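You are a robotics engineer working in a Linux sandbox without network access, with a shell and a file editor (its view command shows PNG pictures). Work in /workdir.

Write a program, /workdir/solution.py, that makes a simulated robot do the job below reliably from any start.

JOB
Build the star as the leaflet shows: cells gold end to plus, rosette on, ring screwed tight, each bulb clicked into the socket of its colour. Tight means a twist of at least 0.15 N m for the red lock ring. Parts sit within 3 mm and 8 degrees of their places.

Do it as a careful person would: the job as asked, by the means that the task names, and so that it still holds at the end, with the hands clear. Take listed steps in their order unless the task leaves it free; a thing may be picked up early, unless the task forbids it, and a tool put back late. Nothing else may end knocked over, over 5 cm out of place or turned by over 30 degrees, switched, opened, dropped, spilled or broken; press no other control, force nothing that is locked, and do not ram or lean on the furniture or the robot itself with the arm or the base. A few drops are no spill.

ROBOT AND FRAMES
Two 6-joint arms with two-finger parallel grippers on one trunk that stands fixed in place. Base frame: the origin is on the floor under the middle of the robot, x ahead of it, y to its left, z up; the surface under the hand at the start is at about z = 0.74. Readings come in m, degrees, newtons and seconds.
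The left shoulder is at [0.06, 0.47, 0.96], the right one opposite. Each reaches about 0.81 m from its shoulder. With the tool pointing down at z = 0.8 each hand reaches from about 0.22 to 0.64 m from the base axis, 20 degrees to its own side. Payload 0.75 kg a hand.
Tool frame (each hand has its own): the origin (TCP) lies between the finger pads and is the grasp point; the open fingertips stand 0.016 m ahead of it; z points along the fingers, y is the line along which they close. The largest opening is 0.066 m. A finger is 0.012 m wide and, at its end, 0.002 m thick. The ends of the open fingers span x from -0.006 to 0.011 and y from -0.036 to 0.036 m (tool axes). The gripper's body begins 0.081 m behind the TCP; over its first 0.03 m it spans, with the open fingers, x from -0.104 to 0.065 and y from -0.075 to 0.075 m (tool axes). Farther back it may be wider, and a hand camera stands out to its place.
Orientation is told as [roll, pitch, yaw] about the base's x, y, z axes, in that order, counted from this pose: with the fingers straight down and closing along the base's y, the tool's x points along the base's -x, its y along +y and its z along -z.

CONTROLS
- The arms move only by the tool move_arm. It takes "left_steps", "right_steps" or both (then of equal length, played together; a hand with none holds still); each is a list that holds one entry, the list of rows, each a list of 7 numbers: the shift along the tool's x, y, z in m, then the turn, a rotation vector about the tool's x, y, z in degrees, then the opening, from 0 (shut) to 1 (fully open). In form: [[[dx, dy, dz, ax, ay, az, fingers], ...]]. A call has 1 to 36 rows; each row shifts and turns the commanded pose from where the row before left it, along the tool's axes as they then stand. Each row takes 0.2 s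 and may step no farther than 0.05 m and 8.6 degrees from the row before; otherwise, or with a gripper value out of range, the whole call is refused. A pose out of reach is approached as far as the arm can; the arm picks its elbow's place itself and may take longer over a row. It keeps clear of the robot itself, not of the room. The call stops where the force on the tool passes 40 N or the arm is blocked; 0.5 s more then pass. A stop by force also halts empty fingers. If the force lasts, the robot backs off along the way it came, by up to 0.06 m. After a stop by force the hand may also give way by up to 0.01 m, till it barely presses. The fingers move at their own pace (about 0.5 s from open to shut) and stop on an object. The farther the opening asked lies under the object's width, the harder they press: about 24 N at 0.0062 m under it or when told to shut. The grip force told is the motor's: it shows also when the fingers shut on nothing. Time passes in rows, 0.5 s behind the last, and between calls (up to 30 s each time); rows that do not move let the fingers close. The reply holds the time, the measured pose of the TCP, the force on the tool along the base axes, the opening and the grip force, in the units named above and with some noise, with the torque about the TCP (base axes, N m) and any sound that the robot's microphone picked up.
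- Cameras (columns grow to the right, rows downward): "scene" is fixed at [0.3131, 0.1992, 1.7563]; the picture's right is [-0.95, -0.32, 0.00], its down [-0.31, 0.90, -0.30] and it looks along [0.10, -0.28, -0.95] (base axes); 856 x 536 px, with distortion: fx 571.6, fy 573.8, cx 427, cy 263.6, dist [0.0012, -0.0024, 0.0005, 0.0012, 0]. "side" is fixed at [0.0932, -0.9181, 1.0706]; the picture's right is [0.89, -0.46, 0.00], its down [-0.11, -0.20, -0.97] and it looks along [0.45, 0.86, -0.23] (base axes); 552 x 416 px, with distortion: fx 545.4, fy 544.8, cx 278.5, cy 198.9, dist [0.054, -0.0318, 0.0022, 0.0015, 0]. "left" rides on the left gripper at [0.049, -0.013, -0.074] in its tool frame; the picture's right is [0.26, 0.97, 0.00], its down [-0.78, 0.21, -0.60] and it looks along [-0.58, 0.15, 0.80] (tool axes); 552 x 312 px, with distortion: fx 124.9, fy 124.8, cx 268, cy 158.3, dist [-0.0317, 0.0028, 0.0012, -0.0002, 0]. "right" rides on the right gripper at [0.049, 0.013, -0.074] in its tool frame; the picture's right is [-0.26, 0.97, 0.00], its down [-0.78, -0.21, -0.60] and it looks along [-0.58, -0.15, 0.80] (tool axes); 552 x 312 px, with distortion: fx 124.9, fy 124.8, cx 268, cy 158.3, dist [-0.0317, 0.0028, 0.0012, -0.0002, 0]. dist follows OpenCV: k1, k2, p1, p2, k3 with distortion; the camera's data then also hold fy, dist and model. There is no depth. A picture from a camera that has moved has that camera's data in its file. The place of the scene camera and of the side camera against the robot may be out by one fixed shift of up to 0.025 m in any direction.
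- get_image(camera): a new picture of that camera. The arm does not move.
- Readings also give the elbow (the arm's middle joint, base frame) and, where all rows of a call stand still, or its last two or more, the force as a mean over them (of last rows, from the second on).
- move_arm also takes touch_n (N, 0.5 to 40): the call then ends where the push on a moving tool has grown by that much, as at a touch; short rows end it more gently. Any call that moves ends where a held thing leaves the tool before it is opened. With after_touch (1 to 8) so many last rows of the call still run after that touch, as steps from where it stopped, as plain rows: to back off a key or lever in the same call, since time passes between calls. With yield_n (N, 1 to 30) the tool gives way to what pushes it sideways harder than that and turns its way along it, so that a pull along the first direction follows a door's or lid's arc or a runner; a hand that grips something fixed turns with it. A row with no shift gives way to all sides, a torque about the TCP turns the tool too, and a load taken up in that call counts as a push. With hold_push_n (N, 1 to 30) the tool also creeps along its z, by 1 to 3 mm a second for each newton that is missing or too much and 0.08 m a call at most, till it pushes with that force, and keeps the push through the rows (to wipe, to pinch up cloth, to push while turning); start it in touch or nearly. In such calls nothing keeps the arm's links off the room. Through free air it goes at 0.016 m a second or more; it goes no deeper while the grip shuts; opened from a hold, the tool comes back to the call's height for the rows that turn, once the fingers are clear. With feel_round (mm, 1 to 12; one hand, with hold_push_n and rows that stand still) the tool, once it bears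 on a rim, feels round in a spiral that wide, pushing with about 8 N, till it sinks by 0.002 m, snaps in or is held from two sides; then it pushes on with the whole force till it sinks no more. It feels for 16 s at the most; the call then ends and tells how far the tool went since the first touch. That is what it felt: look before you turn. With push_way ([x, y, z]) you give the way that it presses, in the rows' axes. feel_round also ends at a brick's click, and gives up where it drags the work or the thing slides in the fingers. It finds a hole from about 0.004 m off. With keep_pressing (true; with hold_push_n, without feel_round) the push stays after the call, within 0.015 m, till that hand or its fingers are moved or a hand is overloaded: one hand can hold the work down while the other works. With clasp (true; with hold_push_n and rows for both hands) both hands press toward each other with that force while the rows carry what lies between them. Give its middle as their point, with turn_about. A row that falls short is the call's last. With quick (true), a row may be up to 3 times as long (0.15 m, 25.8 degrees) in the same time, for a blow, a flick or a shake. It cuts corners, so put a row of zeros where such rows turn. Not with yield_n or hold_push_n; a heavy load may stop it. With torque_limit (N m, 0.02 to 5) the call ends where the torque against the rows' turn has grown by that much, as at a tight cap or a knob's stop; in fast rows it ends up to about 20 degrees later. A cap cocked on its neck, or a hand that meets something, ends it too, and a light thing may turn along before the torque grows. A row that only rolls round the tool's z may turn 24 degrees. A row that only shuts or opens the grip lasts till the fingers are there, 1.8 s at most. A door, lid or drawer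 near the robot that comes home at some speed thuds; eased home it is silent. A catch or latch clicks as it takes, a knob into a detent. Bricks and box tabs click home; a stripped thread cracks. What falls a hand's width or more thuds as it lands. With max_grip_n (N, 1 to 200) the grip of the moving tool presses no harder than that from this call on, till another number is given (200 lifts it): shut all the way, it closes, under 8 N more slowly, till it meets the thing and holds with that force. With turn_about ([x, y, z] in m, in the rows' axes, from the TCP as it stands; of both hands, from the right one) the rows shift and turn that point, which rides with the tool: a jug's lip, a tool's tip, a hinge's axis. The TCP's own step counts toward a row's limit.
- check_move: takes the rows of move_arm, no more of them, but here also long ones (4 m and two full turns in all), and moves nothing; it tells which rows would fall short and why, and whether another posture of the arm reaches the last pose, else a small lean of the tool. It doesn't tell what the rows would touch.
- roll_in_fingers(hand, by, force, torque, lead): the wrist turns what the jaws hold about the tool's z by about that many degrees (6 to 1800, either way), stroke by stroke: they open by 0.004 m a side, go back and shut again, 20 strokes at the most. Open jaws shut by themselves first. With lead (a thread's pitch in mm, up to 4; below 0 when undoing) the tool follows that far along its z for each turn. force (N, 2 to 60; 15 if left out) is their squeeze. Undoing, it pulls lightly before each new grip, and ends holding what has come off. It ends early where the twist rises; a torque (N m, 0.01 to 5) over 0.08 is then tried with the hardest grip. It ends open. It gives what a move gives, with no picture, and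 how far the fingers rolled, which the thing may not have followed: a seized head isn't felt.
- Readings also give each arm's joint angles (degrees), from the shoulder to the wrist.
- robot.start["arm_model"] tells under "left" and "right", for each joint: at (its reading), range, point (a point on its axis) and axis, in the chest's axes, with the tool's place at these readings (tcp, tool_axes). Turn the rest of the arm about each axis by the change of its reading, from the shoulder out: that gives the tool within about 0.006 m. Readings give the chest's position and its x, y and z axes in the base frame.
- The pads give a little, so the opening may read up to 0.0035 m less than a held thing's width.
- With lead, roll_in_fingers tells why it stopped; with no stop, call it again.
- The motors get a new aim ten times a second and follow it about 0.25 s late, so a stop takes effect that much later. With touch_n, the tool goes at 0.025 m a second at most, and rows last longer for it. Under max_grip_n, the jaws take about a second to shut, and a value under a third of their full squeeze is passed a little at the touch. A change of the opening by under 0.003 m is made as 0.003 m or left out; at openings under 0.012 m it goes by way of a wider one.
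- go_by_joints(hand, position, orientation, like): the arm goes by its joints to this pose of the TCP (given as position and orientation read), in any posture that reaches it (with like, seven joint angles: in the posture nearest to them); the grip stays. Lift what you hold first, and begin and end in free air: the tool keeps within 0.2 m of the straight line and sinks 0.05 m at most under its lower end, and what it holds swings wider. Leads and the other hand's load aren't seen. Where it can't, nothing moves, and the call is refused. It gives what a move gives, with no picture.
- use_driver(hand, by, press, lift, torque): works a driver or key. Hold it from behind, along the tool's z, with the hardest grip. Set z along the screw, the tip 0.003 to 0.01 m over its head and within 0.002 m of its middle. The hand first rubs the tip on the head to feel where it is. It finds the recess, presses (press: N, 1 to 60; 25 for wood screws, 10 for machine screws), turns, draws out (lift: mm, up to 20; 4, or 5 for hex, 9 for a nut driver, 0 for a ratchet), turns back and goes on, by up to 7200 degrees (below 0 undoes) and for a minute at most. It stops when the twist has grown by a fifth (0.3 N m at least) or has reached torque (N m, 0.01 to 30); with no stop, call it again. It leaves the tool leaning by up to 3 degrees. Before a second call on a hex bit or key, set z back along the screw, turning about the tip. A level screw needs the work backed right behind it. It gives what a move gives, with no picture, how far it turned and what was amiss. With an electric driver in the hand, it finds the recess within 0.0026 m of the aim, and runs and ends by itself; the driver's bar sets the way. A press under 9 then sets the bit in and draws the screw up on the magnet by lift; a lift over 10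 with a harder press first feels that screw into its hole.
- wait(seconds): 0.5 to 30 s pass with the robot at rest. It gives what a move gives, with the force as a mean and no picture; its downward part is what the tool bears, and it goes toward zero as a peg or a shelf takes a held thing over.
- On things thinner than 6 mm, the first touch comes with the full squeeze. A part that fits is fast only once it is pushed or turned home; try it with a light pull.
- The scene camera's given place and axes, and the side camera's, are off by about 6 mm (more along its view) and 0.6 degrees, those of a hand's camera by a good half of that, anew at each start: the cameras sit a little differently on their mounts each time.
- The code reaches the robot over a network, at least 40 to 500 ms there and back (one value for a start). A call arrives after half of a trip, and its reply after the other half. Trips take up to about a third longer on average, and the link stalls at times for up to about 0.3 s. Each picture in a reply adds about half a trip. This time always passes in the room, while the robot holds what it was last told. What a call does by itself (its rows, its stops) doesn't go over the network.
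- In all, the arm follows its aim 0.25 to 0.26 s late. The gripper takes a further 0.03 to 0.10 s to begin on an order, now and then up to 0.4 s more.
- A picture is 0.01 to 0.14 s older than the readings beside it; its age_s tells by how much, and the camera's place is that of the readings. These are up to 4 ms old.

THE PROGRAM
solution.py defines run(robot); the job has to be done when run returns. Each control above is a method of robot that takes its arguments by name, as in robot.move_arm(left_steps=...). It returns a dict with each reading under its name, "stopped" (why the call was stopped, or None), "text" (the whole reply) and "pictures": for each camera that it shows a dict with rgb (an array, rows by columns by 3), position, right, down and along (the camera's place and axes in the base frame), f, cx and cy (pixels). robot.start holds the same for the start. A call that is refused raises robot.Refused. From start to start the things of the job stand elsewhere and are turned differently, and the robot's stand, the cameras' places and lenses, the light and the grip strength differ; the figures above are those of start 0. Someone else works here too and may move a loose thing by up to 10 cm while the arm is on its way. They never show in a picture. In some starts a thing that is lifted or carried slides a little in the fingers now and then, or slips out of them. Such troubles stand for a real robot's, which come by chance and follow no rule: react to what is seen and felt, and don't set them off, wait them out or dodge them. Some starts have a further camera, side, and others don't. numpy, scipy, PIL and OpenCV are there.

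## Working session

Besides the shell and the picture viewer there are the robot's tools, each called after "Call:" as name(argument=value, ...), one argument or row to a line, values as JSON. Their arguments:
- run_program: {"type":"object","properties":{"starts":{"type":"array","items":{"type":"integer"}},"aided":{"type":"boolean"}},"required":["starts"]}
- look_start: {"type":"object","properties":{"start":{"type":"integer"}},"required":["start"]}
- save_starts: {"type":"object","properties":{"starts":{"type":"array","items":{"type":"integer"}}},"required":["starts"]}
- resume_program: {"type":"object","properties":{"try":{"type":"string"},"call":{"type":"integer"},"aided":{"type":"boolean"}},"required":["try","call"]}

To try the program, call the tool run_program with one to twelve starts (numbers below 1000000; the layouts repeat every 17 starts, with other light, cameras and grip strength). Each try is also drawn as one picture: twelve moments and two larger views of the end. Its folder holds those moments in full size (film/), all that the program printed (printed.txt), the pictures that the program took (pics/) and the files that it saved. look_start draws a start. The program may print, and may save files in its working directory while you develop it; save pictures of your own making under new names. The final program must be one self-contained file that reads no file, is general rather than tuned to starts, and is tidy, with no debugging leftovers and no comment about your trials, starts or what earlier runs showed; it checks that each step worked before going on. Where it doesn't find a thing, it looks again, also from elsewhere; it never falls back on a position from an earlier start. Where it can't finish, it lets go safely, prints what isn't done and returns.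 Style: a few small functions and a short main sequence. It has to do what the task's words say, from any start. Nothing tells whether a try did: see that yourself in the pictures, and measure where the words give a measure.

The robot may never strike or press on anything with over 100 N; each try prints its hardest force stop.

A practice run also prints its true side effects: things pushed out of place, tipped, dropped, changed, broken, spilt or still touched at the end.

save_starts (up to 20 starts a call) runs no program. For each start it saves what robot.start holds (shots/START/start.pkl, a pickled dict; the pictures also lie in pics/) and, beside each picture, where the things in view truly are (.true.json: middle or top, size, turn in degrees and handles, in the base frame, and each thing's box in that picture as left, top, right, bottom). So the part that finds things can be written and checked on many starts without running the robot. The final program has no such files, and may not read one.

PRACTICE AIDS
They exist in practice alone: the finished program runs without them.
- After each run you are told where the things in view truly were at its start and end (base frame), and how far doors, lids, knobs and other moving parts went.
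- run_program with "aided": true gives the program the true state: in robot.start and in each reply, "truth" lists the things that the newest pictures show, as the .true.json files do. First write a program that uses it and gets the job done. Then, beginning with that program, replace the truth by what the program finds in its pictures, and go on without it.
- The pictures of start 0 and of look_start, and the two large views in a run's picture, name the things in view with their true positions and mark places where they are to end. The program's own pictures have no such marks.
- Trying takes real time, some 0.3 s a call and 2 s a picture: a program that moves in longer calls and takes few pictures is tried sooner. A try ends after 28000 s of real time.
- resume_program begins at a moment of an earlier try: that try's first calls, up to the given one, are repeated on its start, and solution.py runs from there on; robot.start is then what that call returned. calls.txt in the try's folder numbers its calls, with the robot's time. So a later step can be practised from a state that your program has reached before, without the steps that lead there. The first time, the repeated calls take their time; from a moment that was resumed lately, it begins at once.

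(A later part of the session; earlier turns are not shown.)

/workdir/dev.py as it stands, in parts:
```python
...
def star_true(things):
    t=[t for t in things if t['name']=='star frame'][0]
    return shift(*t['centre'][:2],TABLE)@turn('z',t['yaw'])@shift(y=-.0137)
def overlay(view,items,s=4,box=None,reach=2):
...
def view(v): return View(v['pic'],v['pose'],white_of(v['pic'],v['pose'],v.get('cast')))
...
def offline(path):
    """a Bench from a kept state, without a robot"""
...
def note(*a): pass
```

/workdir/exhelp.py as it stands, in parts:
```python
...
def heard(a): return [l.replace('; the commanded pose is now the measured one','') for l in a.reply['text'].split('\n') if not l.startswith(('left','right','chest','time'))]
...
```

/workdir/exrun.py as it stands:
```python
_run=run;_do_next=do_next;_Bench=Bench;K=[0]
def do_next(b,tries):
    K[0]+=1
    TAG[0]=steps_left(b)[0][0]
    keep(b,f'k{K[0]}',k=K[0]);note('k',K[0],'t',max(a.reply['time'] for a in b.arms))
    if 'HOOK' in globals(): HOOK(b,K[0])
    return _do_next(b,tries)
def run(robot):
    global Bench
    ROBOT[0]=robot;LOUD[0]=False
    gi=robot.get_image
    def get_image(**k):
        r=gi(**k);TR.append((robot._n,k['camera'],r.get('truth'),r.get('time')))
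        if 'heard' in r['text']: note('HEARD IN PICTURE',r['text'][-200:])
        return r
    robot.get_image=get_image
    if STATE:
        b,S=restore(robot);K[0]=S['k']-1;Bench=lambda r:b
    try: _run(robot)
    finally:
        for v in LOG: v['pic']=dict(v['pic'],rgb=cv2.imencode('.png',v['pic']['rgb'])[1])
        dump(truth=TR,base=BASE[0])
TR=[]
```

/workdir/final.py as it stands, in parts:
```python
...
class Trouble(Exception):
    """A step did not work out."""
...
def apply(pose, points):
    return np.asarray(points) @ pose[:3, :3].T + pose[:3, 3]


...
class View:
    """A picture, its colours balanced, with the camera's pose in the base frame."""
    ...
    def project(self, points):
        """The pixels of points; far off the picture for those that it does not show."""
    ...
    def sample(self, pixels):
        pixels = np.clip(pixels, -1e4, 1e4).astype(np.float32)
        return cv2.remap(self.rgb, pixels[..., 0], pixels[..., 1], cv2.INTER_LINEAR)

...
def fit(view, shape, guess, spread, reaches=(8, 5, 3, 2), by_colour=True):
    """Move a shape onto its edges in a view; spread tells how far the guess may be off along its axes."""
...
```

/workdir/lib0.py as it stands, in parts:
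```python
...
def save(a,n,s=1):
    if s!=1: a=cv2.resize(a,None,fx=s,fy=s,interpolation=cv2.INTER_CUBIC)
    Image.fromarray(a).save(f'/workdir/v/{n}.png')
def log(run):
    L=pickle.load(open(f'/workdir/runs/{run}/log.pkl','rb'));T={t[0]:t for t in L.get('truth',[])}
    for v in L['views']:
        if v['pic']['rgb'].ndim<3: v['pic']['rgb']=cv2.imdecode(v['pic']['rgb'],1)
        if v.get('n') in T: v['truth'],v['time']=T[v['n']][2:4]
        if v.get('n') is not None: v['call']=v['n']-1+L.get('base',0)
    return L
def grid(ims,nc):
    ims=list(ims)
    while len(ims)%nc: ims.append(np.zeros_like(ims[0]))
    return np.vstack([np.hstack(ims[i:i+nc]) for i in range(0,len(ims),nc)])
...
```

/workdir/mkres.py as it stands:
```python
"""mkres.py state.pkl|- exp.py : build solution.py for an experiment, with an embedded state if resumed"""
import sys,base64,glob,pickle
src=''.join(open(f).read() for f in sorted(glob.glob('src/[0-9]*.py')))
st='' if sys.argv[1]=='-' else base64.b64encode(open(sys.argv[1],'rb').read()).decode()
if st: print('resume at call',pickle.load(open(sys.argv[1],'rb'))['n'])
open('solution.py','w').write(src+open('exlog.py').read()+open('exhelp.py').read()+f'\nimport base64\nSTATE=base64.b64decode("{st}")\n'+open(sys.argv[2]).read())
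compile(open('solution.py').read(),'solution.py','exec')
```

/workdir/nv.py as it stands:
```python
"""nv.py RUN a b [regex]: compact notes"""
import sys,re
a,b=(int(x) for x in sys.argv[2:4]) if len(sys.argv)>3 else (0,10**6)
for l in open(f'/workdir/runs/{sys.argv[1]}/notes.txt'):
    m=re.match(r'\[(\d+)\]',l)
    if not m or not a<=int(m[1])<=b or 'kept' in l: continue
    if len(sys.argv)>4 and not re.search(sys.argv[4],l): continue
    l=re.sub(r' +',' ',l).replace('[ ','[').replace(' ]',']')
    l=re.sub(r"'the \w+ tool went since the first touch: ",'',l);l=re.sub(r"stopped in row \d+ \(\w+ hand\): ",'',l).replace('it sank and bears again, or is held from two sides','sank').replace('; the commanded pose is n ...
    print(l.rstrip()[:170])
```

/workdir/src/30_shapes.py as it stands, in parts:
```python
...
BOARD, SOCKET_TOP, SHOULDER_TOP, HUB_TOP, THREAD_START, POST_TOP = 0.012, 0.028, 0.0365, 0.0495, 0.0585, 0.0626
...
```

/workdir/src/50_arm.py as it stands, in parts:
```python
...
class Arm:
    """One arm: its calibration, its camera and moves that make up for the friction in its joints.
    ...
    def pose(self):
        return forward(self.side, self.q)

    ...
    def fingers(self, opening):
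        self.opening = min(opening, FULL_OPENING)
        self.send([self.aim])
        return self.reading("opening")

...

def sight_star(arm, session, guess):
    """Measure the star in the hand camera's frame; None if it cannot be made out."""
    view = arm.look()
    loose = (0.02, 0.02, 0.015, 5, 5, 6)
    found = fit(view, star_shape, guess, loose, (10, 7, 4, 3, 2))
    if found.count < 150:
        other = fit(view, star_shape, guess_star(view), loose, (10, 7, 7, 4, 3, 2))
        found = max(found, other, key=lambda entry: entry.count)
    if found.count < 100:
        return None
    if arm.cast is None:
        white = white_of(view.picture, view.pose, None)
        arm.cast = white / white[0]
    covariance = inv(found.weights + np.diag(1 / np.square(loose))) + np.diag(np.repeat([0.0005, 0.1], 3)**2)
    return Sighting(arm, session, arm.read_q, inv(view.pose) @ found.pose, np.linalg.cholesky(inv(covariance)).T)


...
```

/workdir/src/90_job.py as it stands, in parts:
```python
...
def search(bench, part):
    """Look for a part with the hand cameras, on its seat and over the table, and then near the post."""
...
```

Call:
resume_program(
  try="036_start9",
  call=475,
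  aided=true,
)

```text
start 9: the program ran to its end; ended at 1197 s after 112 calls; force stops 0; side effects: none; picture: runs/041_start9/film.png
truly, at the start (base frame, m): star frame middle [0.617, 0.117, 0.771], turned 90.0 degrees; gold rosette middle [0.664, 0.376, 0.746], turned 51.0 degrees; green bulb middle [0.608, -0.358, 0.751], turned 117.0 degrees; white bulb middle [0.355, 0.0, 0.751], turned 19.0 degrees; red bulb middle [0.353, -0.247, 0.751], turned -16.0 degrees; orange bulb middle [0.631, -0.101, 0.751], turned 19.0 degrees; blue bulb middle [0.429, -0.085, 0.751], turned -171.0 degrees; yellow bulb middle [0.293, -0.079, 0.751], turned 163.0 degrees; penlight cell middle [0.363, 0.19, 0.747], turned -39.0 degrees; penlight cell middle [0.415, 0.268, 0.747], turned -76.0 degrees; red lock ring middle [0.625, 0.54, 0.746], turned -59.0 degrees; cell rest middle [0.47, 0.34, 0.744], turned -90.0 degrees; bulb holder middle [0.51, -0.2, 0.749], turned -90.0 degrees
truly, at the end (base frame, m): star frame middle [0.389, 0.026, 0.771], turned 82.0 degrees; gold rosette middle [0.402, 0.024, 0.783], turned 85.0 degrees; green bulb middle [0.483, -0.054, 0.787], turned -80.0 degrees; white bulb middle [0.403, 0.024, 0.822], turned 91.0 degrees; red bulb middle [0.292, 0.041, 0.787], turned -39.0 degrees; orange bulb middle [0.384, 0.135, 0.787], turned -106.0 degrees; blue bulb middle [0.502, 0.076, 0.787], turned -51.0 degrees; yellow bulb middle [0.353, -0.076, 0.787], turned -51.0 degrees; penlight cell middle [0.363, 0.03, 0.765], turned 82.0 degrees; red lock ring middle [0.403, 0.024, 0.796], turned -10.0 degrees; cell rest middle [0.47, 0.34, 0.744], turned -90.0 degrees
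The star is built.
```

```bash
cd /workdir; python3 nv.py 041_start9 0 999 "=====|nudge|grip|plan|detour|slid|pressed|in \[|rubbed|TROUBLE" | cut -c1-140; python3 - <<'EOF'
from dev import *
L=log('041_start9')
for v in L['views']:
    if v['h']=='scene' and v.get('truth'):
        print(v['call'],[(t['name'][:6],t['centre'],t['yaw']) for t in v['truth'] if t['name'] in('yellow bulb','star frame')])
EOF
```

```text
[477] ===== fit the yellow bulb
[477] plan yellow bulb inf
[477] detour inf
[477] nudge yellow bulb 8.9 [-0.06 0.05 0.]
[488] ===== slide the star into reach
[488] slide [355.2 64.8 69.4] [405. 25. 81.1] ['yellow bulb']
[488] nudge yellow bulb 11.2 [-0.01 0.05 0.]
[501] ===== slide the star into reach
[501] slide [355.2 64.7 69.4] [405. 25. 81.1] ['yellow bulb']
[501] grip yellow bulb left (0, 15, -20) 0.023 4.9
[520] ===== slide the star into reach
[520] slide [355.3 64.7 69.4] [405. 25. 81.1] []
[520] grip star frame left (0, 0, 0) 0.0404 1.0
[561] slid [-2.1 3.4 -0.2 0. 0. 0.2]
[562] ===== fit the yellow bulb
[562] plan yellow bulb 2.4
[562] grip yellow bulb left (0, -40, 0) 0.023 1.6
[576] in [0.7 -0.2 7.7]
[578] pressed [1.1 -0. 1.] [1.2 -0.1 -0.6] True [2.6, -12.1, 18.8] ['heard: snap']
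477 [('star f', [0.358, 0.044, 0.771], 85.0), ('yellow', [0.29, -0.077, 0.751], 151.0)]
488 [('star f', [0.344, 0.07, 0.771], 70.0), ('yellow', [0.24, -0.052, 0.751], 164.0)]
501 [('star f', [0.344, 0.07, 0.771], 70.0), ('yellow', [0.234, -0.013, 0.751], 128.0)]
520 [('star f', [0.344, 0.07, 0.771], 70.0), ('yellow', [0.451, 0.238, 0.751], 4.0)]
534 [('star f', [0.389, 0.026, 0.771], 82.0), ('yellow', [0.451, 0.238, 0.751], 4.0)]
561 [('star f', [0.389, 0.026, 0.771], 82.0), ('yellow', [0.451, 0.238, 0.751], 4.0)]
562 [('star f', [0.389, 0.026, 0.771], 82.0), ('yellow', [0.451, 0.238, 0.751], 4.0)]
```

```bash
cd /workdir; python3 - <<'EOF'
from dev import *
ims=[]
for run in ['036_start%d'%k for k in range(4,10)]+['037_start%d'%k for k in range(10,17)]+['034_start%d'%k for k in range(0,3)]:
    L=log(run)
    vs=[v for v in L['views'] if v.get('by')=='line_up' and v['h']!='scene' and v.get('truth')] or [v for v in L['views'] if v['h']!='scene' and v.get('truth')][26:]
    vs=[v for v in L['views'] if v.get('by')=='sight_star' and v.get('truth')]
    v=vs[-5] if len(vs)>5 else None
    if v is None: continue
    V=view(v);S=star_true(v['truth']);f=fit(V,star_shape,S,(.02,.02,.015,5,5,6),(10,7,4,3,2))
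    y,x=np.mgrid[.135:-.135:380j,-.135:.135:380j]
    im=(np.clip(V.sample(V.project(apply(f.pose,np.stack([x,y,0*x+BOARD],-1)))),0,1)*255).astype(np.uint8).copy()
    cv2.putText(im,run,(3,14),0,.5,(0,200,0),1);ims.append(im)
save(grid(ims,5),'h1')
EOF
```

```text
(no output)
```

View /workdir/v/h1.png

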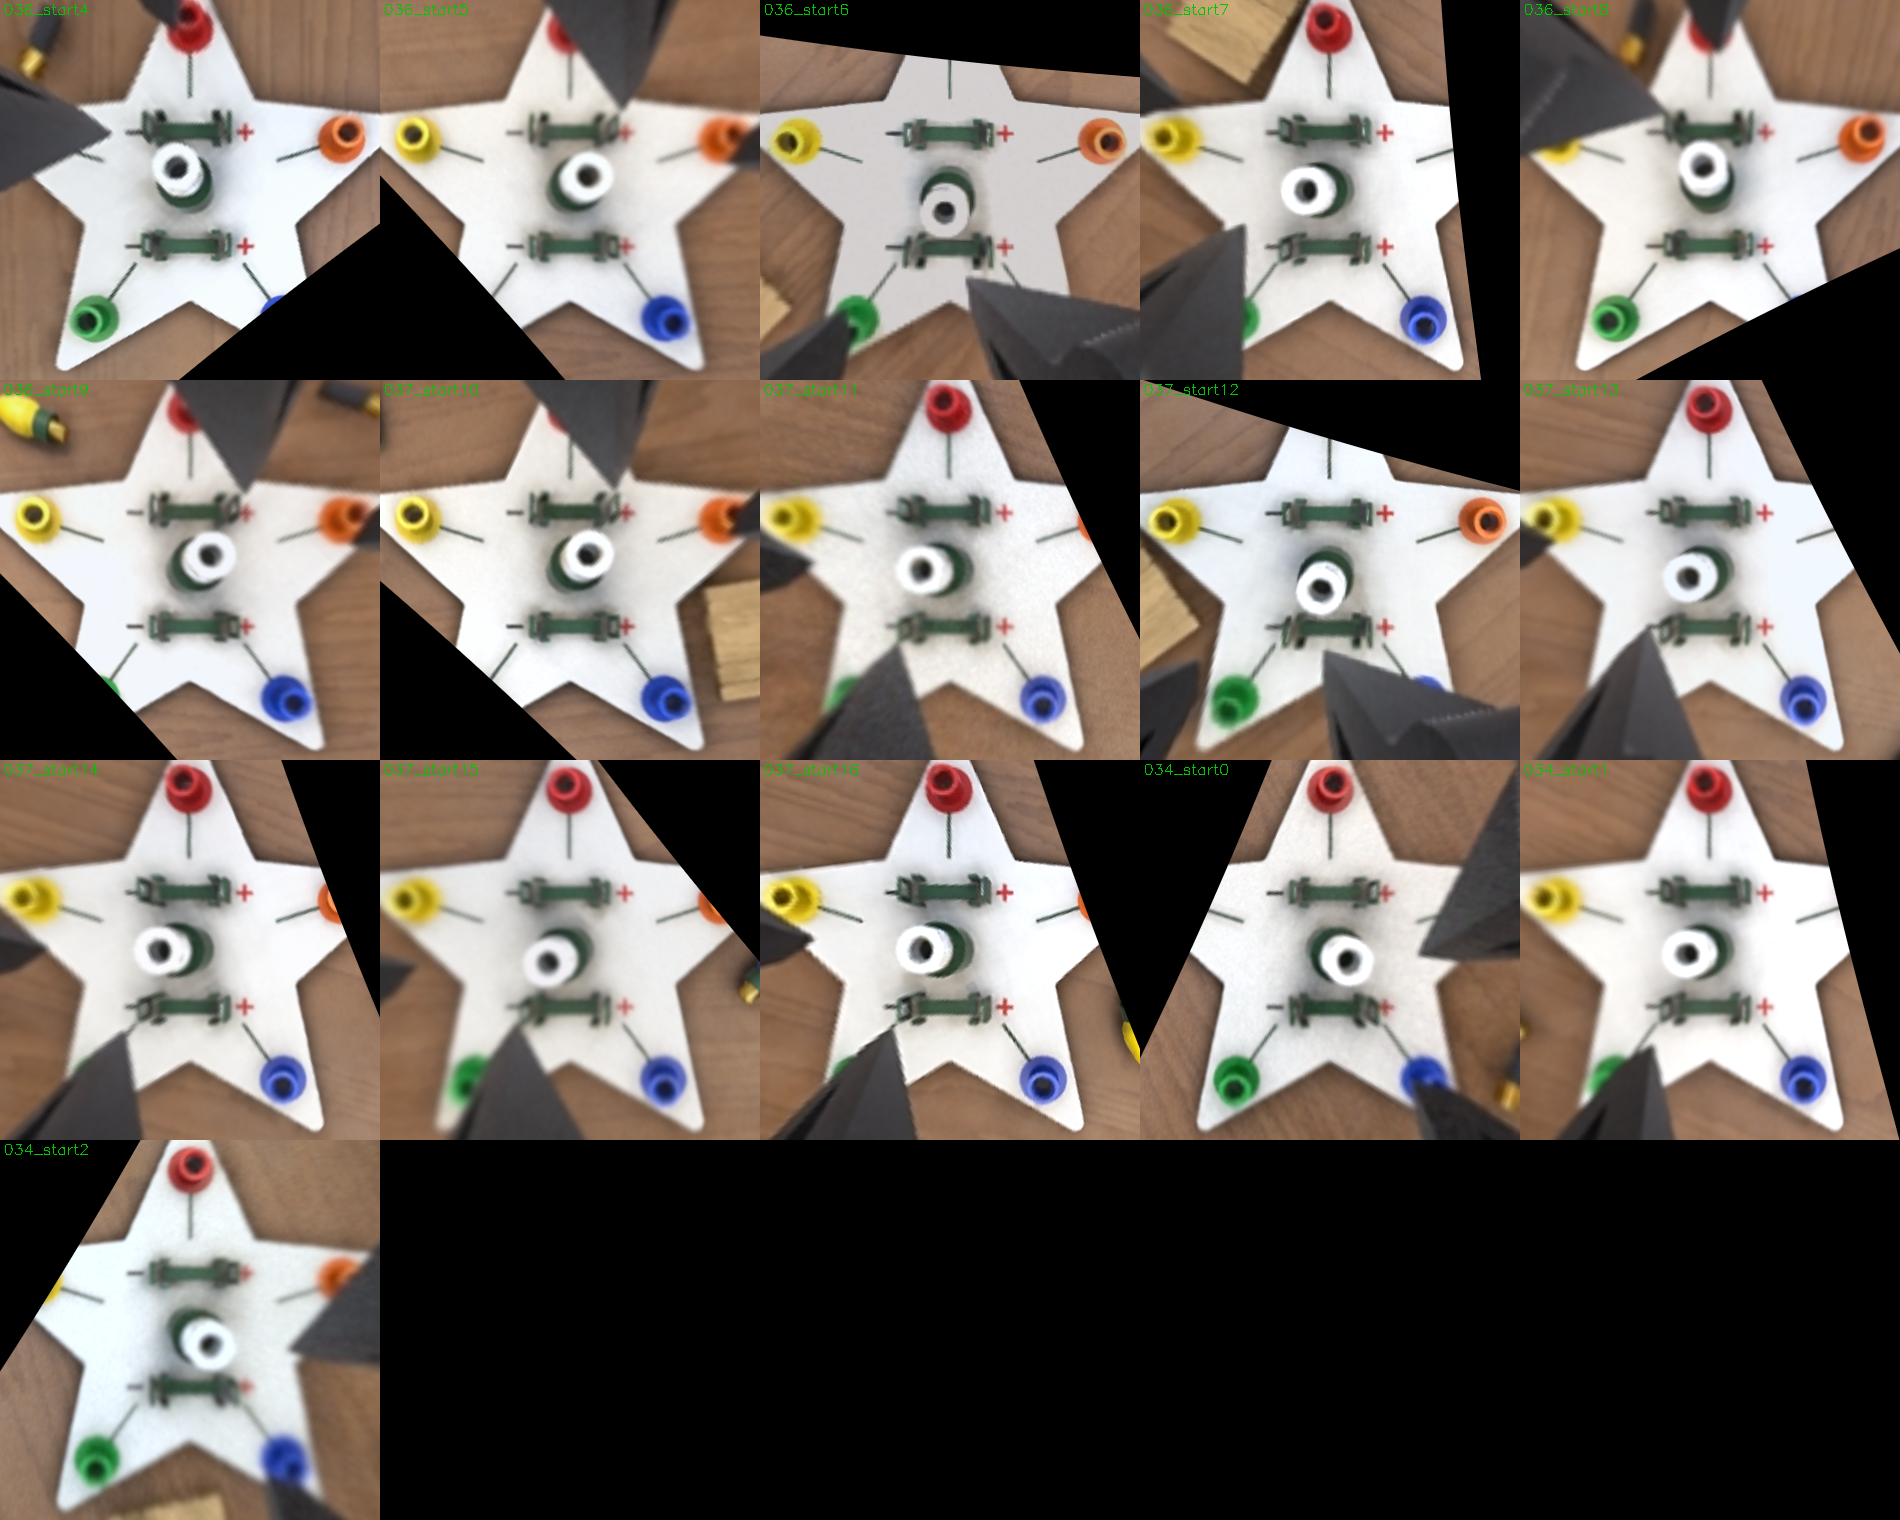

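```bash
cd /workdir; (cat exrun.py; cat <<'EOF'

_follow=Arm.follow;DROPPED={};RNG=[None]
def follow(self,path):
    fr=[f.name for f in __import__('traceback').extract_stack()[-5:-1]]
    if RNG[0] is None: RNG[0]=np.random.default_rng(int(abs(self.robot.start['pictures']['scene']['position'][0])*1e6))
    if self.load and 'carry' in fr and 'travel' in fr and 'let_go' not in fr and self.load.name not in DROPPED:
        DROPPED[self.load.name]=1
        if RNG[0].random()<.4:
            k=max(1,int(RNG[0].random()*len(path)));_follow(self,path[:k])
            self.fingers(self.width+.004);self.fingers(0);note('DROP',self.load.name,k,len(path),(self.pose[:3,3]*1e3).round(),heard(self))
            raise Trouble('(dev) dropped')
    return _follow(self,path)
Arm.follow=follow
EOF
) > e24.py; python3 mkres.py - e24.py
```

```text
(no output)
```

Call:
run_program(
  starts=[17,18,20,21,22,23],
  aided=true,
)

```text
start 17: the program ran to its end; ended at 1159 s after 613 calls; force stops 0; side effects: none; picture: runs/042_start17/film.png
truly, at the start (base frame, m): star frame middle [0.594, -0.065, 0.771], turned 179.0 degrees; gold rosette middle [0.713, 0.17, 0.746], turned 95.0 degrees; green bulb middle [0.405, -0.2, 0.751], turned 11.0 degrees; white bulb middle [0.593, -0.486, 0.751], turned 21.0 degrees; red bulb middle [0.422, -0.294, 0.751], turned -116.0 degrees; orange bulb middle [0.725, -0.36, 0.751], turned -97.0 degrees; blue bulb middle [0.346, -0.365, 0.751], turned -121.0 degrees; yellow bulb middle [0.692, -0.272, 0.751], turned -1.0 degrees; penlight cell middle [0.332, 0.161, 0.747], turned 37.0 degrees; penlight cell middle [0.388, 0.214, 0.747], turned 108.0 degrees; red lock ring middle [0.574, 0.287, 0.746], turned 98.0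 degrees; bulb holder middle [0.56, -0.35, 0.749], turned -90.0 degrees; cell rest middle [0.52, 0.19, 0.744], turned -90.0 degrees
truly, at the end (base frame, m): star frame middle [0.421, -0.006, 0.771], turned -158.0 degrees; gold rosette middle [0.415, 0.007, 0.783], turned 121.0 degrees; green bulb middle [0.442, 0.115, 0.787], turned -131.0 degrees; white bulb middle [0.415, 0.007, 0.822], turned -167.0 degrees; red bulb middle [0.458, -0.097, 0.787], turned 51.0 degrees; orange bulb middle [0.33, -0.066, 0.787], turned -158.0 degrees; blue bulb middle [0.32, 0.065, 0.787], turned 77.0 degrees; yellow bulb middle [0.527, 0.015, 0.787], turned -64.0 degrees; penlight cell middle [0.431, -0.031, 0.765], turned -158.0 degrees; penlight cell middle [0.4, 0.044, 0.765], turned -158.0 degrees; red lock ring middle [0.415, 0.007, 0.796], turned -137.0 degrees
While trying to fit the rosette: (dev) dropped.
While trying to fit the rosette: the left hand was stopped in row 5 (left hand): the held thing left the tool; the commanded pose is now the measured one.
While trying to fit the ring: (dev) dropped.
While trying to fit the green bulb: the hand has no room to put the green bulb.
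While trying to fit the blue bulb: (dev) dropped.
While trying to fit the red bulb: (dev) dropped.
While trying to fit the orange bulb: (dev) dropped.
The star is built.

start 18: the program ran to its end; ended at 512 s after 225 calls; force stops 0; side effects: none; picture: runs/042_start18/film.png
truly, at the start (base frame, m): star frame middle [0.604, 0.086, 0.771], turned -82.0 degrees; gold rosette middle [0.676, 0.345, 0.746], turned -103.0 degrees; green bulb middle [0.644, -0.358, 0.751], turned 12.0 degrees; white bulb middle [0.33, -0.012, 0.751], turned 10.0 degrees; red bulb middle [0.34, -0.257, 0.751], turned -159.0 degrees; orange bulb middle [0.329, -0.12, 0.751], turned -93.0 degrees; blue bulb middle [0.625, -0.133, 0.751], turned -140.0 degrees; yellow bulb middle [0.444, -0.367, 0.751], turned 155.0 degrees; penlight cell middle [0.307, 0.244, 0.747], turned -173.0 degrees; penlight cell middle [0.431, 0.463, 0.747], turned 76.0 degrees; red lock ring middle [0.51, 0.51, 0.746], turned 63.0 degrees; cell rest middle [0.47, 0.34, 0.744], turned -90.0 degrees; bulb holder middle [0.51, -0.2, 0.749], turned -90.0 degrees
truly, at the end (base frame, m): star frame middle [0.424, 0.035, 0.771], turned -64.0 degrees; gold rosette middle [0.494, 0.111, 0.766], turned -50.0 degrees; green bulb middle [0.644, -0.358, 0.751], turned 12.0 degrees; white bulb middle [0.295, 0.155, 0.751], turned -2.0 degrees; red bulb middle [0.34, -0.257, 0.751], turned -159.0 degrees; orange bulb middle [0.501, -0.44, 0.751], turned 84.0 degrees; blue bulb middle [0.625, -0.133, 0.751], turned -140.0 degrees; yellow bulb middle [0.444, -0.367, 0.751], turned 155.0 degrees; penlight cell middle [0.375, 0.011, 0.766], turned -62.0 degrees; penlight cell middle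 [0.447, 0.047, 0.766], turned -64.0 degrees; red lock ring middle [0.51, 0.51, 0.746], turned 63.0 degrees; cell rest middle [0.47, 0.34, 0.744], turned -90.0 degrees
While trying to slide the star into reach: (dev) dropped.
While trying to fit the rosette: (dev) dropped.
While trying to fit the rosette: the rosette is out of reach.
While trying to fit the rosette: the rosette is out of reach.
While trying to fit the rosette: the rosette is out of reach.
While trying to fit the rosette: the rosette is out of reach.
While trying to fit the rosette: the rosette is out of reach.
While trying to fit the rosette: the rosette is out of reach.
While trying to fit the rosette: the rosette is out of reach.
While trying to fit the rosette: the rosette is out of reach.
While trying to fit the rosette: the rosette is out of reach.
While trying to fit the rosette: the rosette is out of reach.
While trying to fit the rosette: the rosette is out of reach.
Not done: fit the rosette, fit the ring, tighten the ring, fit the white bulb, fit the red bulb, fit the yellow bulb, fit the orange bulb, fit the green bulb, fit the blue bulb.

start 20: the program ran to its end; ended at 972 s after 509 calls; force stops 0; side effects: none; picture: runs/042_start20/film.png
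truly, at the start (base frame, m): star frame middle [0.461, -0.05, 0.771], turned 173.0 degrees; gold rosette middle [0.699, 0.26, 0.746], turned 61.0 degrees; green bulb middle [0.358, -0.336, 0.751], turned 20.0 degrees; white bulb middle [0.655, -0.263, 0.751], turned -73.0 degrees; red bulb middle [0.318, -0.426, 0.751], turned -65.0 degrees; orange bulb middle [0.635, -0.356, 0.751], turned -164.0 degrees; blue bulb middle [0.472, -0.518, 0.751], turned 113.0 degrees; yellow bulb middle [0.419, -0.352, 0.751], turned 169.0 degrees; penlight cell middle [0.363, 0.227, 0.747], turned 113.0 degrees; penlight cell middle [0.457, 0.185, 0.753], turned -122.0 degrees; red lock ring middle [0.504, 0.316, 0.746], turned 176.0 degrees; bulb holder middle [0.51, -0.35, 0.749], turned -90.0 degrees; cell rest middle [0.437, 0.197, 0.744], turned -122.0 degrees
truly, at the end (base frame, m): star frame middle [0.404, -0.005, 0.771], turned 162.0 degrees; gold rosette middle [0.409, 0.009, 0.783], turned -66.0 degrees; green bulb middle [0.499, 0.074, 0.787], turned -15.0 degrees; white bulb middle [0.408, 0.008, 0.822], turned -18.0 degrees; red bulb middle [0.373, -0.098, 0.787], turned -8.0 degrees; orange bulb middle [0.296, 0.008, 0.787], turned -161.0 degrees; blue bulb middle [0.374, 0.115, 0.787], turned 63.0 degrees; yellow bulb middle [0.499, -0.058, 0.787], turned -62.0 degrees; penlight cell middle [0.396, -0.03, 0.765], turned 162.0 degrees; penlight cell middle [0.421, 0.046, 0.765], turned 162.0 degrees; red lock ring middle [0.408, 0.008, 0.796], turned 7.0 degrees; bulb holder middle [0.51, -0.35, 0.749], turned -90.0 degrees
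While trying to fit the first cell: (dev) dropped.
While trying to fit the green bulb: (dev) dropped.
While trying to fit the green bulb: the hand has no room to put the green bulb.
While trying to fit the blue bulb: (dev) dropped.
While trying to fit the orange bulb: (dev) dropped.
The star is built.

start 21: the program ran to its end; ended at 1031 s after 402 calls; force stops 0; side effects: none; picture: runs/042_start21/film.png
truly, at the start (base frame, m): star frame middle [0.503, 0.002, 0.771], turned -1.0 degrees; gold rosette middle [0.698, 0.325, 0.746], turned 88.0 degrees; green bulb middle [0.637, -0.492, 0.751], turned -171.0 degrees; white bulb middle [0.538, -0.497, 0.751], turned -21.0 degrees; red bulb middle [0.4, -0.316, 0.751], turned -60.0 degrees; orange bulb middle [0.35, -0.215, 0.751], turned -81.0 degrees; blue bulb middle [0.61, -0.21, 0.751], turned -118.0 degrees; yellow bulb middle [0.302, -0.217, 0.751], turned 154.0 degrees; penlight cell middle [0.299, 0.107, 0.747], turned -111.0 degrees; penlight cell middle [0.508, 0.388, 0.747], turned 143.0 degrees; red lock ring middle [0.474, 0.465, 0.746], turned -127.0 degrees; bulb holder middle [0.51, -0.3, 0.749], turned -90.0 degrees; cell rest middle [0.472, 0.281, 0.744], turned -68.0 degrees
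truly, at the end (base frame, m): star frame middle [0.406, 0.014, 0.771], turned 0.0 degrees; gold rosette middle [0.407, -0.001, 0.783], turned -50.0 degrees; green bulb middle [0.637, -0.492, 0.751], turned -171.0 degrees; white bulb middle [0.406, 0.0, 0.822], turned -34.0 degrees; red bulb middle [0.194, -0.223, 0.751], turned -9.0 degrees; orange bulb middle [0.512, 0.035, 0.787], turned -73.0 degrees; blue bulb middle [0.61, -0.21, 0.751], turned -118.0 degrees; yellow bulb middle [0.302, -0.216, 0.751], turned 162.0 degrees; penlight cell middle [0.406, 0.04, 0.765], turned 0.0 degrees; penlight cell middle [0.406, -0.04, 0.766], turned 0.0 degrees; red lock ring middle [0.406, 0.0, 0.796], turned 21.0 degrees
While trying to fit the rosette: (dev) dropped.
While trying to fit the red bulb: (dev) dropped.
While trying to fit the red bulb: the red bulb is not where it was.
While trying to fit the red bulb: the red bulb is not where it was.
While trying to fit the red bulb: the red bulb is not where it was.
While trying to fit the red bulb: the red bulb is not where it was.
While trying to fit the red bulb: the red bulb is not where it was.
While trying to fit the red bulb: the red bulb is not where it was.
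While trying to fit the red bulb: the red bulb is not where it was.
While trying to fit the red bulb: the red bulb is not where it was.
While trying to fit the red bulb: the red bulb is not where it was.
While trying to fit the red bulb: the red bulb is not where it was.
While trying to fit the red bulb: the red bulb is not where it was.
Not done: fit the red bulb, fit the blue bulb, fit the yellow bulb, fit the green bulb.

start 22: the program ran to its end; ended at 1057 s after 555 calls; force stops 0; side effects: none; picture: runs/042_start22/film.png
truly, at the start (base frame, m): star frame middle [0.604, 0.11, 0.771], turned 97.0 degrees; gold rosette middle [0.619, 0.355, 0.746], turned -89.0 degrees; green bulb middle [0.338, -0.009, 0.751], turned -95.0 degrees; white bulb middle [0.629, -0.328, 0.751], turned -18.0 degrees; red bulb middle [0.553, -0.363, 0.751], turned 34.0 degrees; orange bulb middle [0.343, -0.291, 0.751], turned -135.0 degrees; blue bulb middle [0.364, -0.083, 0.751], turned 18.0 degrees; yellow bulb middle [0.664, -0.134, 0.751], turned 176.0 degrees; penlight cell middle [0.361, 0.156, 0.747], turned -175.0 degrees; penlight cell middle [0.44, 0.499, 0.747], turned 53.0 degrees; red lock ring middle [0.638, 0.502, 0.746], turned 150.0 degrees; bulb holder middle [0.51, -0.2, 0.749], turned -90.0 degrees; cell rest middle [0.47, 0.34, 0.744], turned -90.0 degrees
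truly, at the end (base frame, m): star frame middle [0.396, 0.023, 0.771], turned 84.0 degrees; gold rosette middle [0.41, 0.021, 0.783], turned -124.0 degrees; green bulb middle [0.493, -0.053, 0.787], turned -53.0 degrees; white bulb middle [0.409, 0.022, 0.822], turned -137.0 degrees; red bulb middle [0.298, 0.034, 0.787], turned -36.0 degrees; orange bulb middle [0.386, 0.131, 0.787], turned -134.0 degrees; blue bulb middle [0.506, 0.078, 0.787], turned 130.0 degrees; yellow bulb middle [0.364, -0.08, 0.787], turned -11.0 degrees; penlight cell middle [0.449, 0.018, 0.765], turned 84.0 degrees; penlight cell middle [0.37, 0.026, 0.765], turned 84.0 degrees; red lock ring middle [0.409, 0.022, 0.796], turned 34.0 degrees; cell rest middle [0.47, 0.34, 0.744], turned -90.0 degrees
While trying to slide the star into reach: (dev) dropped.
While trying to slide the star into reach: (dev) dropped.
While trying to fit the first cell: (dev) dropped.
While trying to fit the rosette: (dev) dropped.
While trying to fit the ring: (dev) dropped.
While trying to fit the white bulb: (dev) dropped.
While trying to fit the yellow bulb: (dev) dropped.
The star is built.

start 23: the program ran to its end; ended at 954 s after 515 calls; force stops 0; side effects: none; picture: runs/042_start23/film.png
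truly, at the start (base frame, m): star frame middle [0.6, -0.057, 0.771], turned -99.0 degrees; gold rosette middle [0.662, 0.255, 0.746], turned -142.0 degrees; green bulb middle [0.667, -0.339, 0.751], turned 88.0 degrees; white bulb middle [0.283, -0.229, 0.751], turned 75.0 degrees; red bulb middle [0.354, -0.49, 0.751], turned 127.0 degrees; orange bulb middle [0.69, -0.257, 0.751], turned 129.0 degrees; blue bulb middle [0.387, -0.172, 0.751], turned 108.0 degrees; yellow bulb middle [0.647, -0.442, 0.751], turned -65.0 degrees; penlight cell middle [0.348, -0.028, 0.747], turned 24.0 degrees; penlight cell middle [0.491, 0.287, 0.747], turned 86.0 degrees; red lock ring middle [0.436, 0.302, 0.746], turned 72.0 degrees; bulb holder middle [0.51, -0.35, 0.749], turned -90.0 degrees; cell rest middle [0.47, 0.19, 0.744], turned -90.0 degrees
truly, at the end (base frame, m): star frame middle [0.417, -0.004, 0.771], turned -75.0 degrees; gold rosette middle [0.404, -0.008, 0.783], turned 92.0 degrees; green bulb middle [0.299, 0.033, 0.787], turned -57.0 degrees; white bulb middle [0.404, -0.007, 0.822], turned -44.0 degrees; red bulb middle [0.512, 0.021, 0.787], turned -67.0 degrees; orange bulb middle [0.464, -0.102, 0.787], turned -146.0 degrees; blue bulb middle [0.21, -0.127, 0.751], turned -64.0 degrees; yellow bulb middle [0.41, 0.104, 0.787], turned -140.0 degrees; penlight cell middle [0.365, -0.018, 0.765], turned -74.0 degrees; penlight cell middle [0.442, 0.003, 0.766], turned -75.0 degrees; red lock ring middle [0.404, -0.007, 0.796], turned -91.0 degrees; bulb holder middle [0.51, -0.35, 0.749], turned -90.0 degrees
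While trying to slide the star into reach: the second cell is not where it was.
While trying to fit the rosette: (dev) dropped.
While trying to fit the yellow bulb: (dev) dropped.
While trying to fit the blue bulb: (dev) dropped.
While trying to fit the blue bulb: the blue bulb is out of reach.
While trying to fit the blue bulb: the blue bulb is out of reach.
While trying to fit the blue bulb: the blue bulb is out of reach.
While trying to fit the blue bulb: the blue bulb is out of reach.
While trying to fit the blue bulb: the blue bulb is out of reach.
While trying to fit the blue bulb: the blue bulb is out of reach.
While trying to fit the blue bulb: the blue bulb is out of reach.
While trying to fit the blue bulb: the blue bulb is out of reach.
While trying to fit the blue bulb: the blue bulb is out of reach.
While trying to fit the blue bulb: the blue bulb is out of reach.
Not done: fit the blue bulb.
```

```bash
cd /workdir; python3 mv.py 042_start{17,18,20,21,22,23}; for s in 17 20; do grep -B12 "no room\|left the tool" runs/042_start$s/notes.txt | sed -E 's/ +/ /g' | grep -v kept| cut -c1-150; done; grep -h "DROP" runs/042_start*/notes.txt | sed -E 's/ +/ /g' | cut -c1-150
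```

```text
042_start17 
042_start18 
042_start20 
042_start21 
042_start22 
042_start23 
[146] down [-0.3 1. -0. ] [-26. 66. 48. 13. 22. -16.] [-16.6, 11.8, 7.4]
[149] close rosette 0.43 0.79 [-0.5 0.1 0. 0.5 -0.1 -0. ]
[149] carry 0.8 [412.4 4. 776. ]
[152] DROP rosette 1 18 [710. 166. 829.] []
[152] TROUBLE (dev) dropped
[157] k 7 t 336.4
[158] ===== fit the rosette
[158] plan rosette 5.4
[158] grip rosette left (320, 50, 0) 0.0446 4.4
[161] close rosette 0.89 0.99 [-1.5 1.4 -0.5 0.2 0.2 -0. ]
[164] down [-0.2 0.1 -0.1] [-21. 67. 49. -43. 21. 53.] [-15.8, 5.3, 7.9]
[166] TROUBLE the left hand was stopped in row 5 (left hand): the held thing left the tool; the commanded pose is now the measured one
--
[321] pressed [-0.4 0.7 1.3] [-1. 1. -0.6] True [3.5, 11.4, 17.3] ['heard: snap']
[325] close white bulb 0.11 0.92 [ 0.8 -0.3 0.8 -0.5 0.3 0. ]
[325] seat [ 0.8 -0.3 0.8 -0.5 0.3 0. ] False True
[325] k 13 t 611.1
[327] ===== fit the green bulb
[327] plan green bulb 5.8
[327] grip green bulb right (0, -30, 0) 0.023 2.4
[330] close green bulb 0.89 0.97 [-0.4 0.3 -0. 0.5 1.3 0. ]
[333] down [-0.8 0.5 -0. ] [ 47. 50. 76. -19. 79. -31.] [-9.3, -9.3, 5.0]
[336] close green bulb 0.52 0.94 [ 0.7 0.4 0.3 -0.7 0. 0. ]
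[336] carry inf [439. 114.2 790.4]
[336] TROUBLE the hand has no room to put the green bulb
[312] DROP green bulb 2 22 [ 355. -324. 848.] []
[312] TROUBLE (dev) dropped
[317] k 12 t 614.3
[318] ===== fit the green bulb
[318] plan green bulb 7.3
[318] detour 4.0
[318] grip green bulb right (180, 0, 0) 0.023 1.0
[321] close green bulb 0.87 0.95 [ 0.4 1.4 4.1 -2.7 -12.4 0. ]
[324] down [-0.4 -1. -0.5] [ 23. 23. 125. 0. 32. 108.] [-7.6, -2.6, 4.2]
[327] close green bulb 0.53 0.92 [-1. -0.2 0.6 -1. 0.7 0. ]
[327] carry inf [290. 80. 751.5]
[327] TROUBLE the hand has no room to put the green bulb
[152] DROP rosette 1 18 [710. 166. 829.] []
[206] DROP ring 1 32 [573. 285. 824.] []
[444] DROP blue bulb 13 31 [ 384. -174. 889.] []
[502] DROP red bulb 18 23 [ 461. -158. 904.] []
[562] DROP orange bulb 28 35 [ 516. -516. 884.] []
[63] DROP orange bulb 1 34 [ 326. -122. 825.] []
[185] DROP rosette 15 22 [493. 106. 890.] []
[87] DROP first cell 2 18 [359. 224. 855.] []
[312] DROP green bulb 2 22 [ 355. -324. 848.] []
[374] DROP blue bulb 27 38 [466. -68. 903.] []
[455] DROP orange bulb 20 34 [459. -98. 897.] []
[138] DROP rosette 12 22 [569. 122. 894.] []
[316] DROP red bulb 1 23 [ 405. -317. 821.] []
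[45] DROP blue bulb 24 33 [ 372. -175. 884.] []
[81] DROP second cell 5 18 [409. 208. 883.] []
[159] DROP first cell 8 20 [482. 345. 896.] []
[223] DROP rosette 8 43 [600. 312. 881.] []
[263] DROP ring 6 26 [619. 428. 885.] []
[374] DROP white bulb 20 27 [ 552. -496. 881.] []
[523] DROP yellow bulb 24 39 [471. -87. 897.] []
[160] DROP rosette 11 23 [566. 121. 896.] []
[339] DROP yellow bulb 15 35 [ 600. -480. 884.] []
[467] DROP blue bulb 12 25 [ 330. -190. 898.] []
```

```bash
cd /workdir; for s in 17 18 20 21 22 23; do echo "== $s"; python3 nv.py 042_start$s 0 9999 "=====|  in |rubbed|pressed|twists" | grep -v "slide the" | sed -e 's/===== fit the //' | awk '{sub(/^\[[0-9]+\] /,""); printf "%s ", $0; if ($0 ~ /pressed|twists/) printf "\n"}' | sed -E 's/pressed (\[[^]]*\]) (\[[^]]*\]) (True|False) \[[^]]*\].*/P \1 \2 \3/; s/([a-z]+ bulb |rosette |ring |first cell |second cell )\1+/\1/' | cut -c1-200; done
```

```text
== 17
===== calibrate the arms first cell in [-0.9 -0.7 5.6] P [-0.2 0.1 3.7] [-1.1 -1.4 -1.8] True
second cell in [0.5 -0.6 6.7] P [0.3 -0.5 4.] [-0.8 1.2 -1.8] True
rosette in [-0.2 -0.6 19.2] P [0.1 -0.7 1.1] [0.1 -0.8 0.7] False
ring in [-0.7 -0.4 2.4] rubbed [-0.7 -0.3 -0.1] P [-0.9 -0.4 -0.] [-0.9 -0.4 -0.1] False
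===== tighten the ring twists [0.4 0.5] [410.8 2.4 813.7] [4.3, -8.3, 10.9] [] 
white bulb in [-0.6 0.7 6.7] P [-0.4 0.7 1.3] [-1. 1. -0.6] True
green bulb in [0.2 0.2 6.8] P [-0.5 0.1 0.8] [-0.9 0.5 -0.7] True
yellow bulb in [0.2 0.5 7.8] P [0.6 2.1 6.5] [-1.1 -0.1 -0.6] False
P [-0.8 -0. 0.2] [-0.9 -0.1 -2.] True
blue bulb in [-0. 0.4 6.6] P [0.1 0.8 1.5] [-0.8 0.4 -1.1] True
red bulb in [-1. -0.4 4.7] P [-0.3 0.1 0.9] [0.2 0.1 -1.1] True
orange bulb in [0.1 0.2 8.2] P [-0.3 0.6 1.3] [-0.9 -0.1 -0.8] True
== 18
===== calibrate the arms first cell in [-0.1 0.1 5.7] P [0.8 -0.2 3.5] [0.9 -0.2 -0.3] True
second cell in [-0.3 -0.5 6.3] P [1.1 -0. 3.3] [0.1 1. -1.] False
rosette 
== 20
===== calibrate the arms first cell in [-0.1 -0.3 6.1] P [0.3 -0.7 4.6] [-1.3 1.4 -3.8] True
second cell in [0.3 -0.1 6.8] P [0.8 -0.2 5.1] [-1. 1.7 -2.4] True
rosette in [1.3 0.5 17.9] P [1.3 0.3 0.7] [1.4 0.3 0.4] False
ring in [0.8 -0.1 0.6] P [0.7 -0. 0.9] [0.8 0. 0.6] False
===== tighten the ring twists [0.53 0.59] [405.4 8.9 813.2] [-8.5, 11.5, 7.6] [] 
white bulb in [0.4 -1. 4.1] P [1. -1.1 1.4] [1.3 -1.8 -0.2] True
green bulb in [0.3 -0. 6.5] P [0.3 0. 0.1] [0.2 -0.5 -1.3] True
blue bulb in [0.2 -0.2 6.5] P [-0.2 -0.1 0.1] [0.2 -0.5 -1.3] True
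yellow bulb in [0.1 0.1 6.2] P [-0. 0.3 0.2] [0.6 -0.1 -1.8] True
orange bulb in [0.6 -0.4 5.5] P [0.6 -0.4 0.5] [1.2 -1.3 -1.3] True
red bulb in [-0.3 -0.4 5.3] P [0.1 -0.3 0.2] [0.5 -0.4 -1.5] True
== 21
===== calibrate the arms first cell in [0.4 -0.2 6.6] P [1.9 -1.4 5.3] [-0.7 -0.2 -1.1] False
P [-0.8 -0.4 -1.3] [-0.8 -0. -2.9] False
P [-1. -0.5 -3.3] [-1.2 -0.6 -6.7] True
second cell in [0.8 -1.5 8.2] P [0.5 -1.8 5.2] [0.1 -0.2 0.1] True
rosette in [0.9 0.7 18.3] P [1.4 0.1 1.] [1.4 0.3 0.8] False
ring in [0.8 -0. 0.4] P [0.7 -0.1 0.2] [1.1 -0.1 0.3] False
===== tighten the ring twists [0.18 0.34 0.38 0.5] [408. -5.4 811.9] [3.2, 3.4, 11.1] [] 
white bulb in [-0.2 -0.9 4.2] P [0.2 -0.3 0.2] [0.5 -0.9 -1.3] True
orange bulb in [-0.3 -0.4 4.5] P [0.4 0.2 -0.1] [0.2 -0.1 -1.5] True
red bulb 
== 22
===== calibrate the arms first cell in [-0.4 -0.5 5.5] P [0.5 -0.6 2.4] [-1.4 0.8 -3.5] True
second cell in [-0.5 0.5 4.5] P [0.6 -0. 2.7] [-0.4 1.1 -3.1] True
rosette in [0.1 0.2 17.9] P [0.4 -0.2 0.5] [0.2 0.2 0.3] False
ring in [0.5 0.2 0.] P [0.4 0.3 0.1] [0.6 0.3 -0.1] False
===== tighten the ring twists [0.23 0.3 0.41 0.56] [409.2 28.5 808.8] [-0.7, 1.2, 8.7] [] 
white bulb in [0. -1.1 4.3] P [0.7 -0.5 1.5] [0.6 -1.3 -0.1] True
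blue bulb in [0.6 0.4 5.9] P [0.3 0.1 0.9] [1. 0.2 -0.7] True
orange bulb in [0.4 0.9 11.4] rubbed [-3.2 -1.6 2.5] P [-3.1 -1.1 2.3] [-4. -1.9 0.2] True
green bulb in [0.3 -0.5 6.2] P [0.3 -0.2 0.4] [0.2 -0.3 -1.1] True
red bulb in [-0.6 -0.2 6.3] P [0. 0.3 0.] [0.3 -0.2 -1.8] True
yellow bulb in [-0.1 -0.3 5.7] P [0.2 -0.1 -0.3] [0.2 -0.2 -1.7] True
== 23
===== calibrate the arms first cell in [0.5 -0.3 5.6] P [0.9 -0.3 4.6] [0.2 0.3 0.5] True
second cell in [-0.2 1.1 6.5] P [0.6 0.9 4.2] [0.4 0.6 -1.6] True
rosette in [0.9 -0. 18.7] P [1.3 0.6 1.6] [0.8 1.4 0.5] False
ring in [1.1 0.1 1.2] P [1.1 0.1 1.2] [1.2 0.1 1.1] False
===== tighten the ring twists [0.1 0.16 0.23 0.27 0.32 0.36 0.45] [409.2 -7.8 813.2] [-11.0, -16.4, 7.5] [] 
white bulb in [1.1 -0.1 9.4] rubbed [0.6 -2.3 4.9] P [0.6 -2.3 2.8] [1.1 -3.2 1.4] True
yellow bulb in [0.6 -0.5 7.4] P [1.1 -0.4 2.2] [0.7 -0.9 -0.8] False
P [0.5 -0.4 -0.3] [0.2 -0.9 -1.9] True
red bulb in [0.6 -0.2 6.1] P [0.9 -0.2 1.1] [0.2 -0.2 -0.] True
green bulb in [0. -0.1 7.] P [0.2 0. 1.6] [0.5 -0.4 -0.6] True
orange bulb in [-0.2 -0.2 8.2] P [-0.3 0.1 1.7] [-0.6 -0.1 0.2] True
blue bulb 
```

```bash
cd /workdir; python3 nv.py 042_start20 327 345 | cut -c1-120; python3 nv.py 042_start21 317 345 | cut -c1-120;  python3 - <<'EOF'
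from dev import *
ims=[]
for run,name in(('042_start18','rosette'),('042_start21','red bulb'),('042_start23','blue bulb')):
    L=log(run);import glob,re
    k=max(int(re.search(r'k(\d+)',f)[1]) for f in glob.glob(f'runs/{run}/k*.pkl'));b=offline(f'runs/{run}/k{k}.pkl');p=[p for p in b.parts if p.name==name][0]
    v=[v for v in L['views'] if v['h']=='scene'][-1];print(run,k,p.pose[:3,3]*1e3,p.pose[:3,2],[(t['centre'],t['tilt']) for t in v['truth'] if name in t['name']])
    ims.append(overlay(View(v['pic'],v['pose'],220),[(p.shape,p.pose)],4,(170,130)))
    if run[-2:]=='21':
        v=[v for v in L['views'] if v['h']!='scene'][-1];ims.append(overlay(view(v),[(p.shape,p.pose)],4,(170,130)))
save(grid(ims,2),'h1')
EOF
```

```text
[327] close green bulb 0.53 0.92 [-1. -0.2 0.6 -1. 0.7 0.]
[327] carry inf [290. 80. 751.5]
[327] TROUBLE the hand has no room to put the green bulb
[329] carry 0.1 [363. -335.9 750.4]
[331] close green bulb 0.47 0.93 [0.2 0.1 -0.2 0.2 0.6 -0.]
[339] k 13 t 667.0
[340] ===== fit the green bulb
[340] plan green bulb 6.6
[340] grip green bulb right (0, -45, 0) 0.023 4.8
[343] close green bulb 0.9 0.98 [-0.3 0.8 2.4 0.8 5.5 0.]
[321] k 12 t 677.9
[322] ===== fit the red bulb
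[322] plan red bulb 6.3
[322] grip red bulb right (0, -45, 20) 0.023 5.3
[325] close red bulb 0.0 0.34 [-0.4 -3.1 3.7 -16.5 3.8 0.]
[325] TROUBLE the red bulb is not where it was
[328] k 13 t 696.2
[329] ===== fit the red bulb
[329] plan red bulb 7.4
[329] detour 5.2
[329] grip red bulb right (-18, 15, 0) 0.023 3.4
[332] close red bulb 0.0 0.53 [-0.9 2.9 4.2 -7.5 -3.9 -0.]
[332] TROUBLE the red bulb is not where it was
[335] k 14 t 730.2
[336] ===== fit the red bulb
[336] plan red bulb 6.7
[336] grip red bulb right (-18, -45, 0) 0.023 4.1
[339] close red bulb 0.16 0.45 [2. -2.7 -0.8 -5. 2.6 -0.]
[339] TROUBLE the red bulb is not where it was
[342] k 15 t 744.8
[343] ===== fit the red bulb
[343] plan red bulb 7.4
[343] detour 5.2
[343] grip red bulb left (-18, -40, -10) 0.023 4.7
042_start18 19 [490.38 108.28 740.49] [-0.  0.  1.] [([0.494, 0.111, 0.766], 19)]
042_start21 22 [ 184.52 -211.26  856.21] [ 0.28  0.96 -0.09] [([0.194, -0.223, 0.751], 86)]
042_start23 30 [ 213.29 -128.62  751.48] [ 0.99 -0.06 -0.09] [([0.21, -0.127, 0.751], 84)]
```

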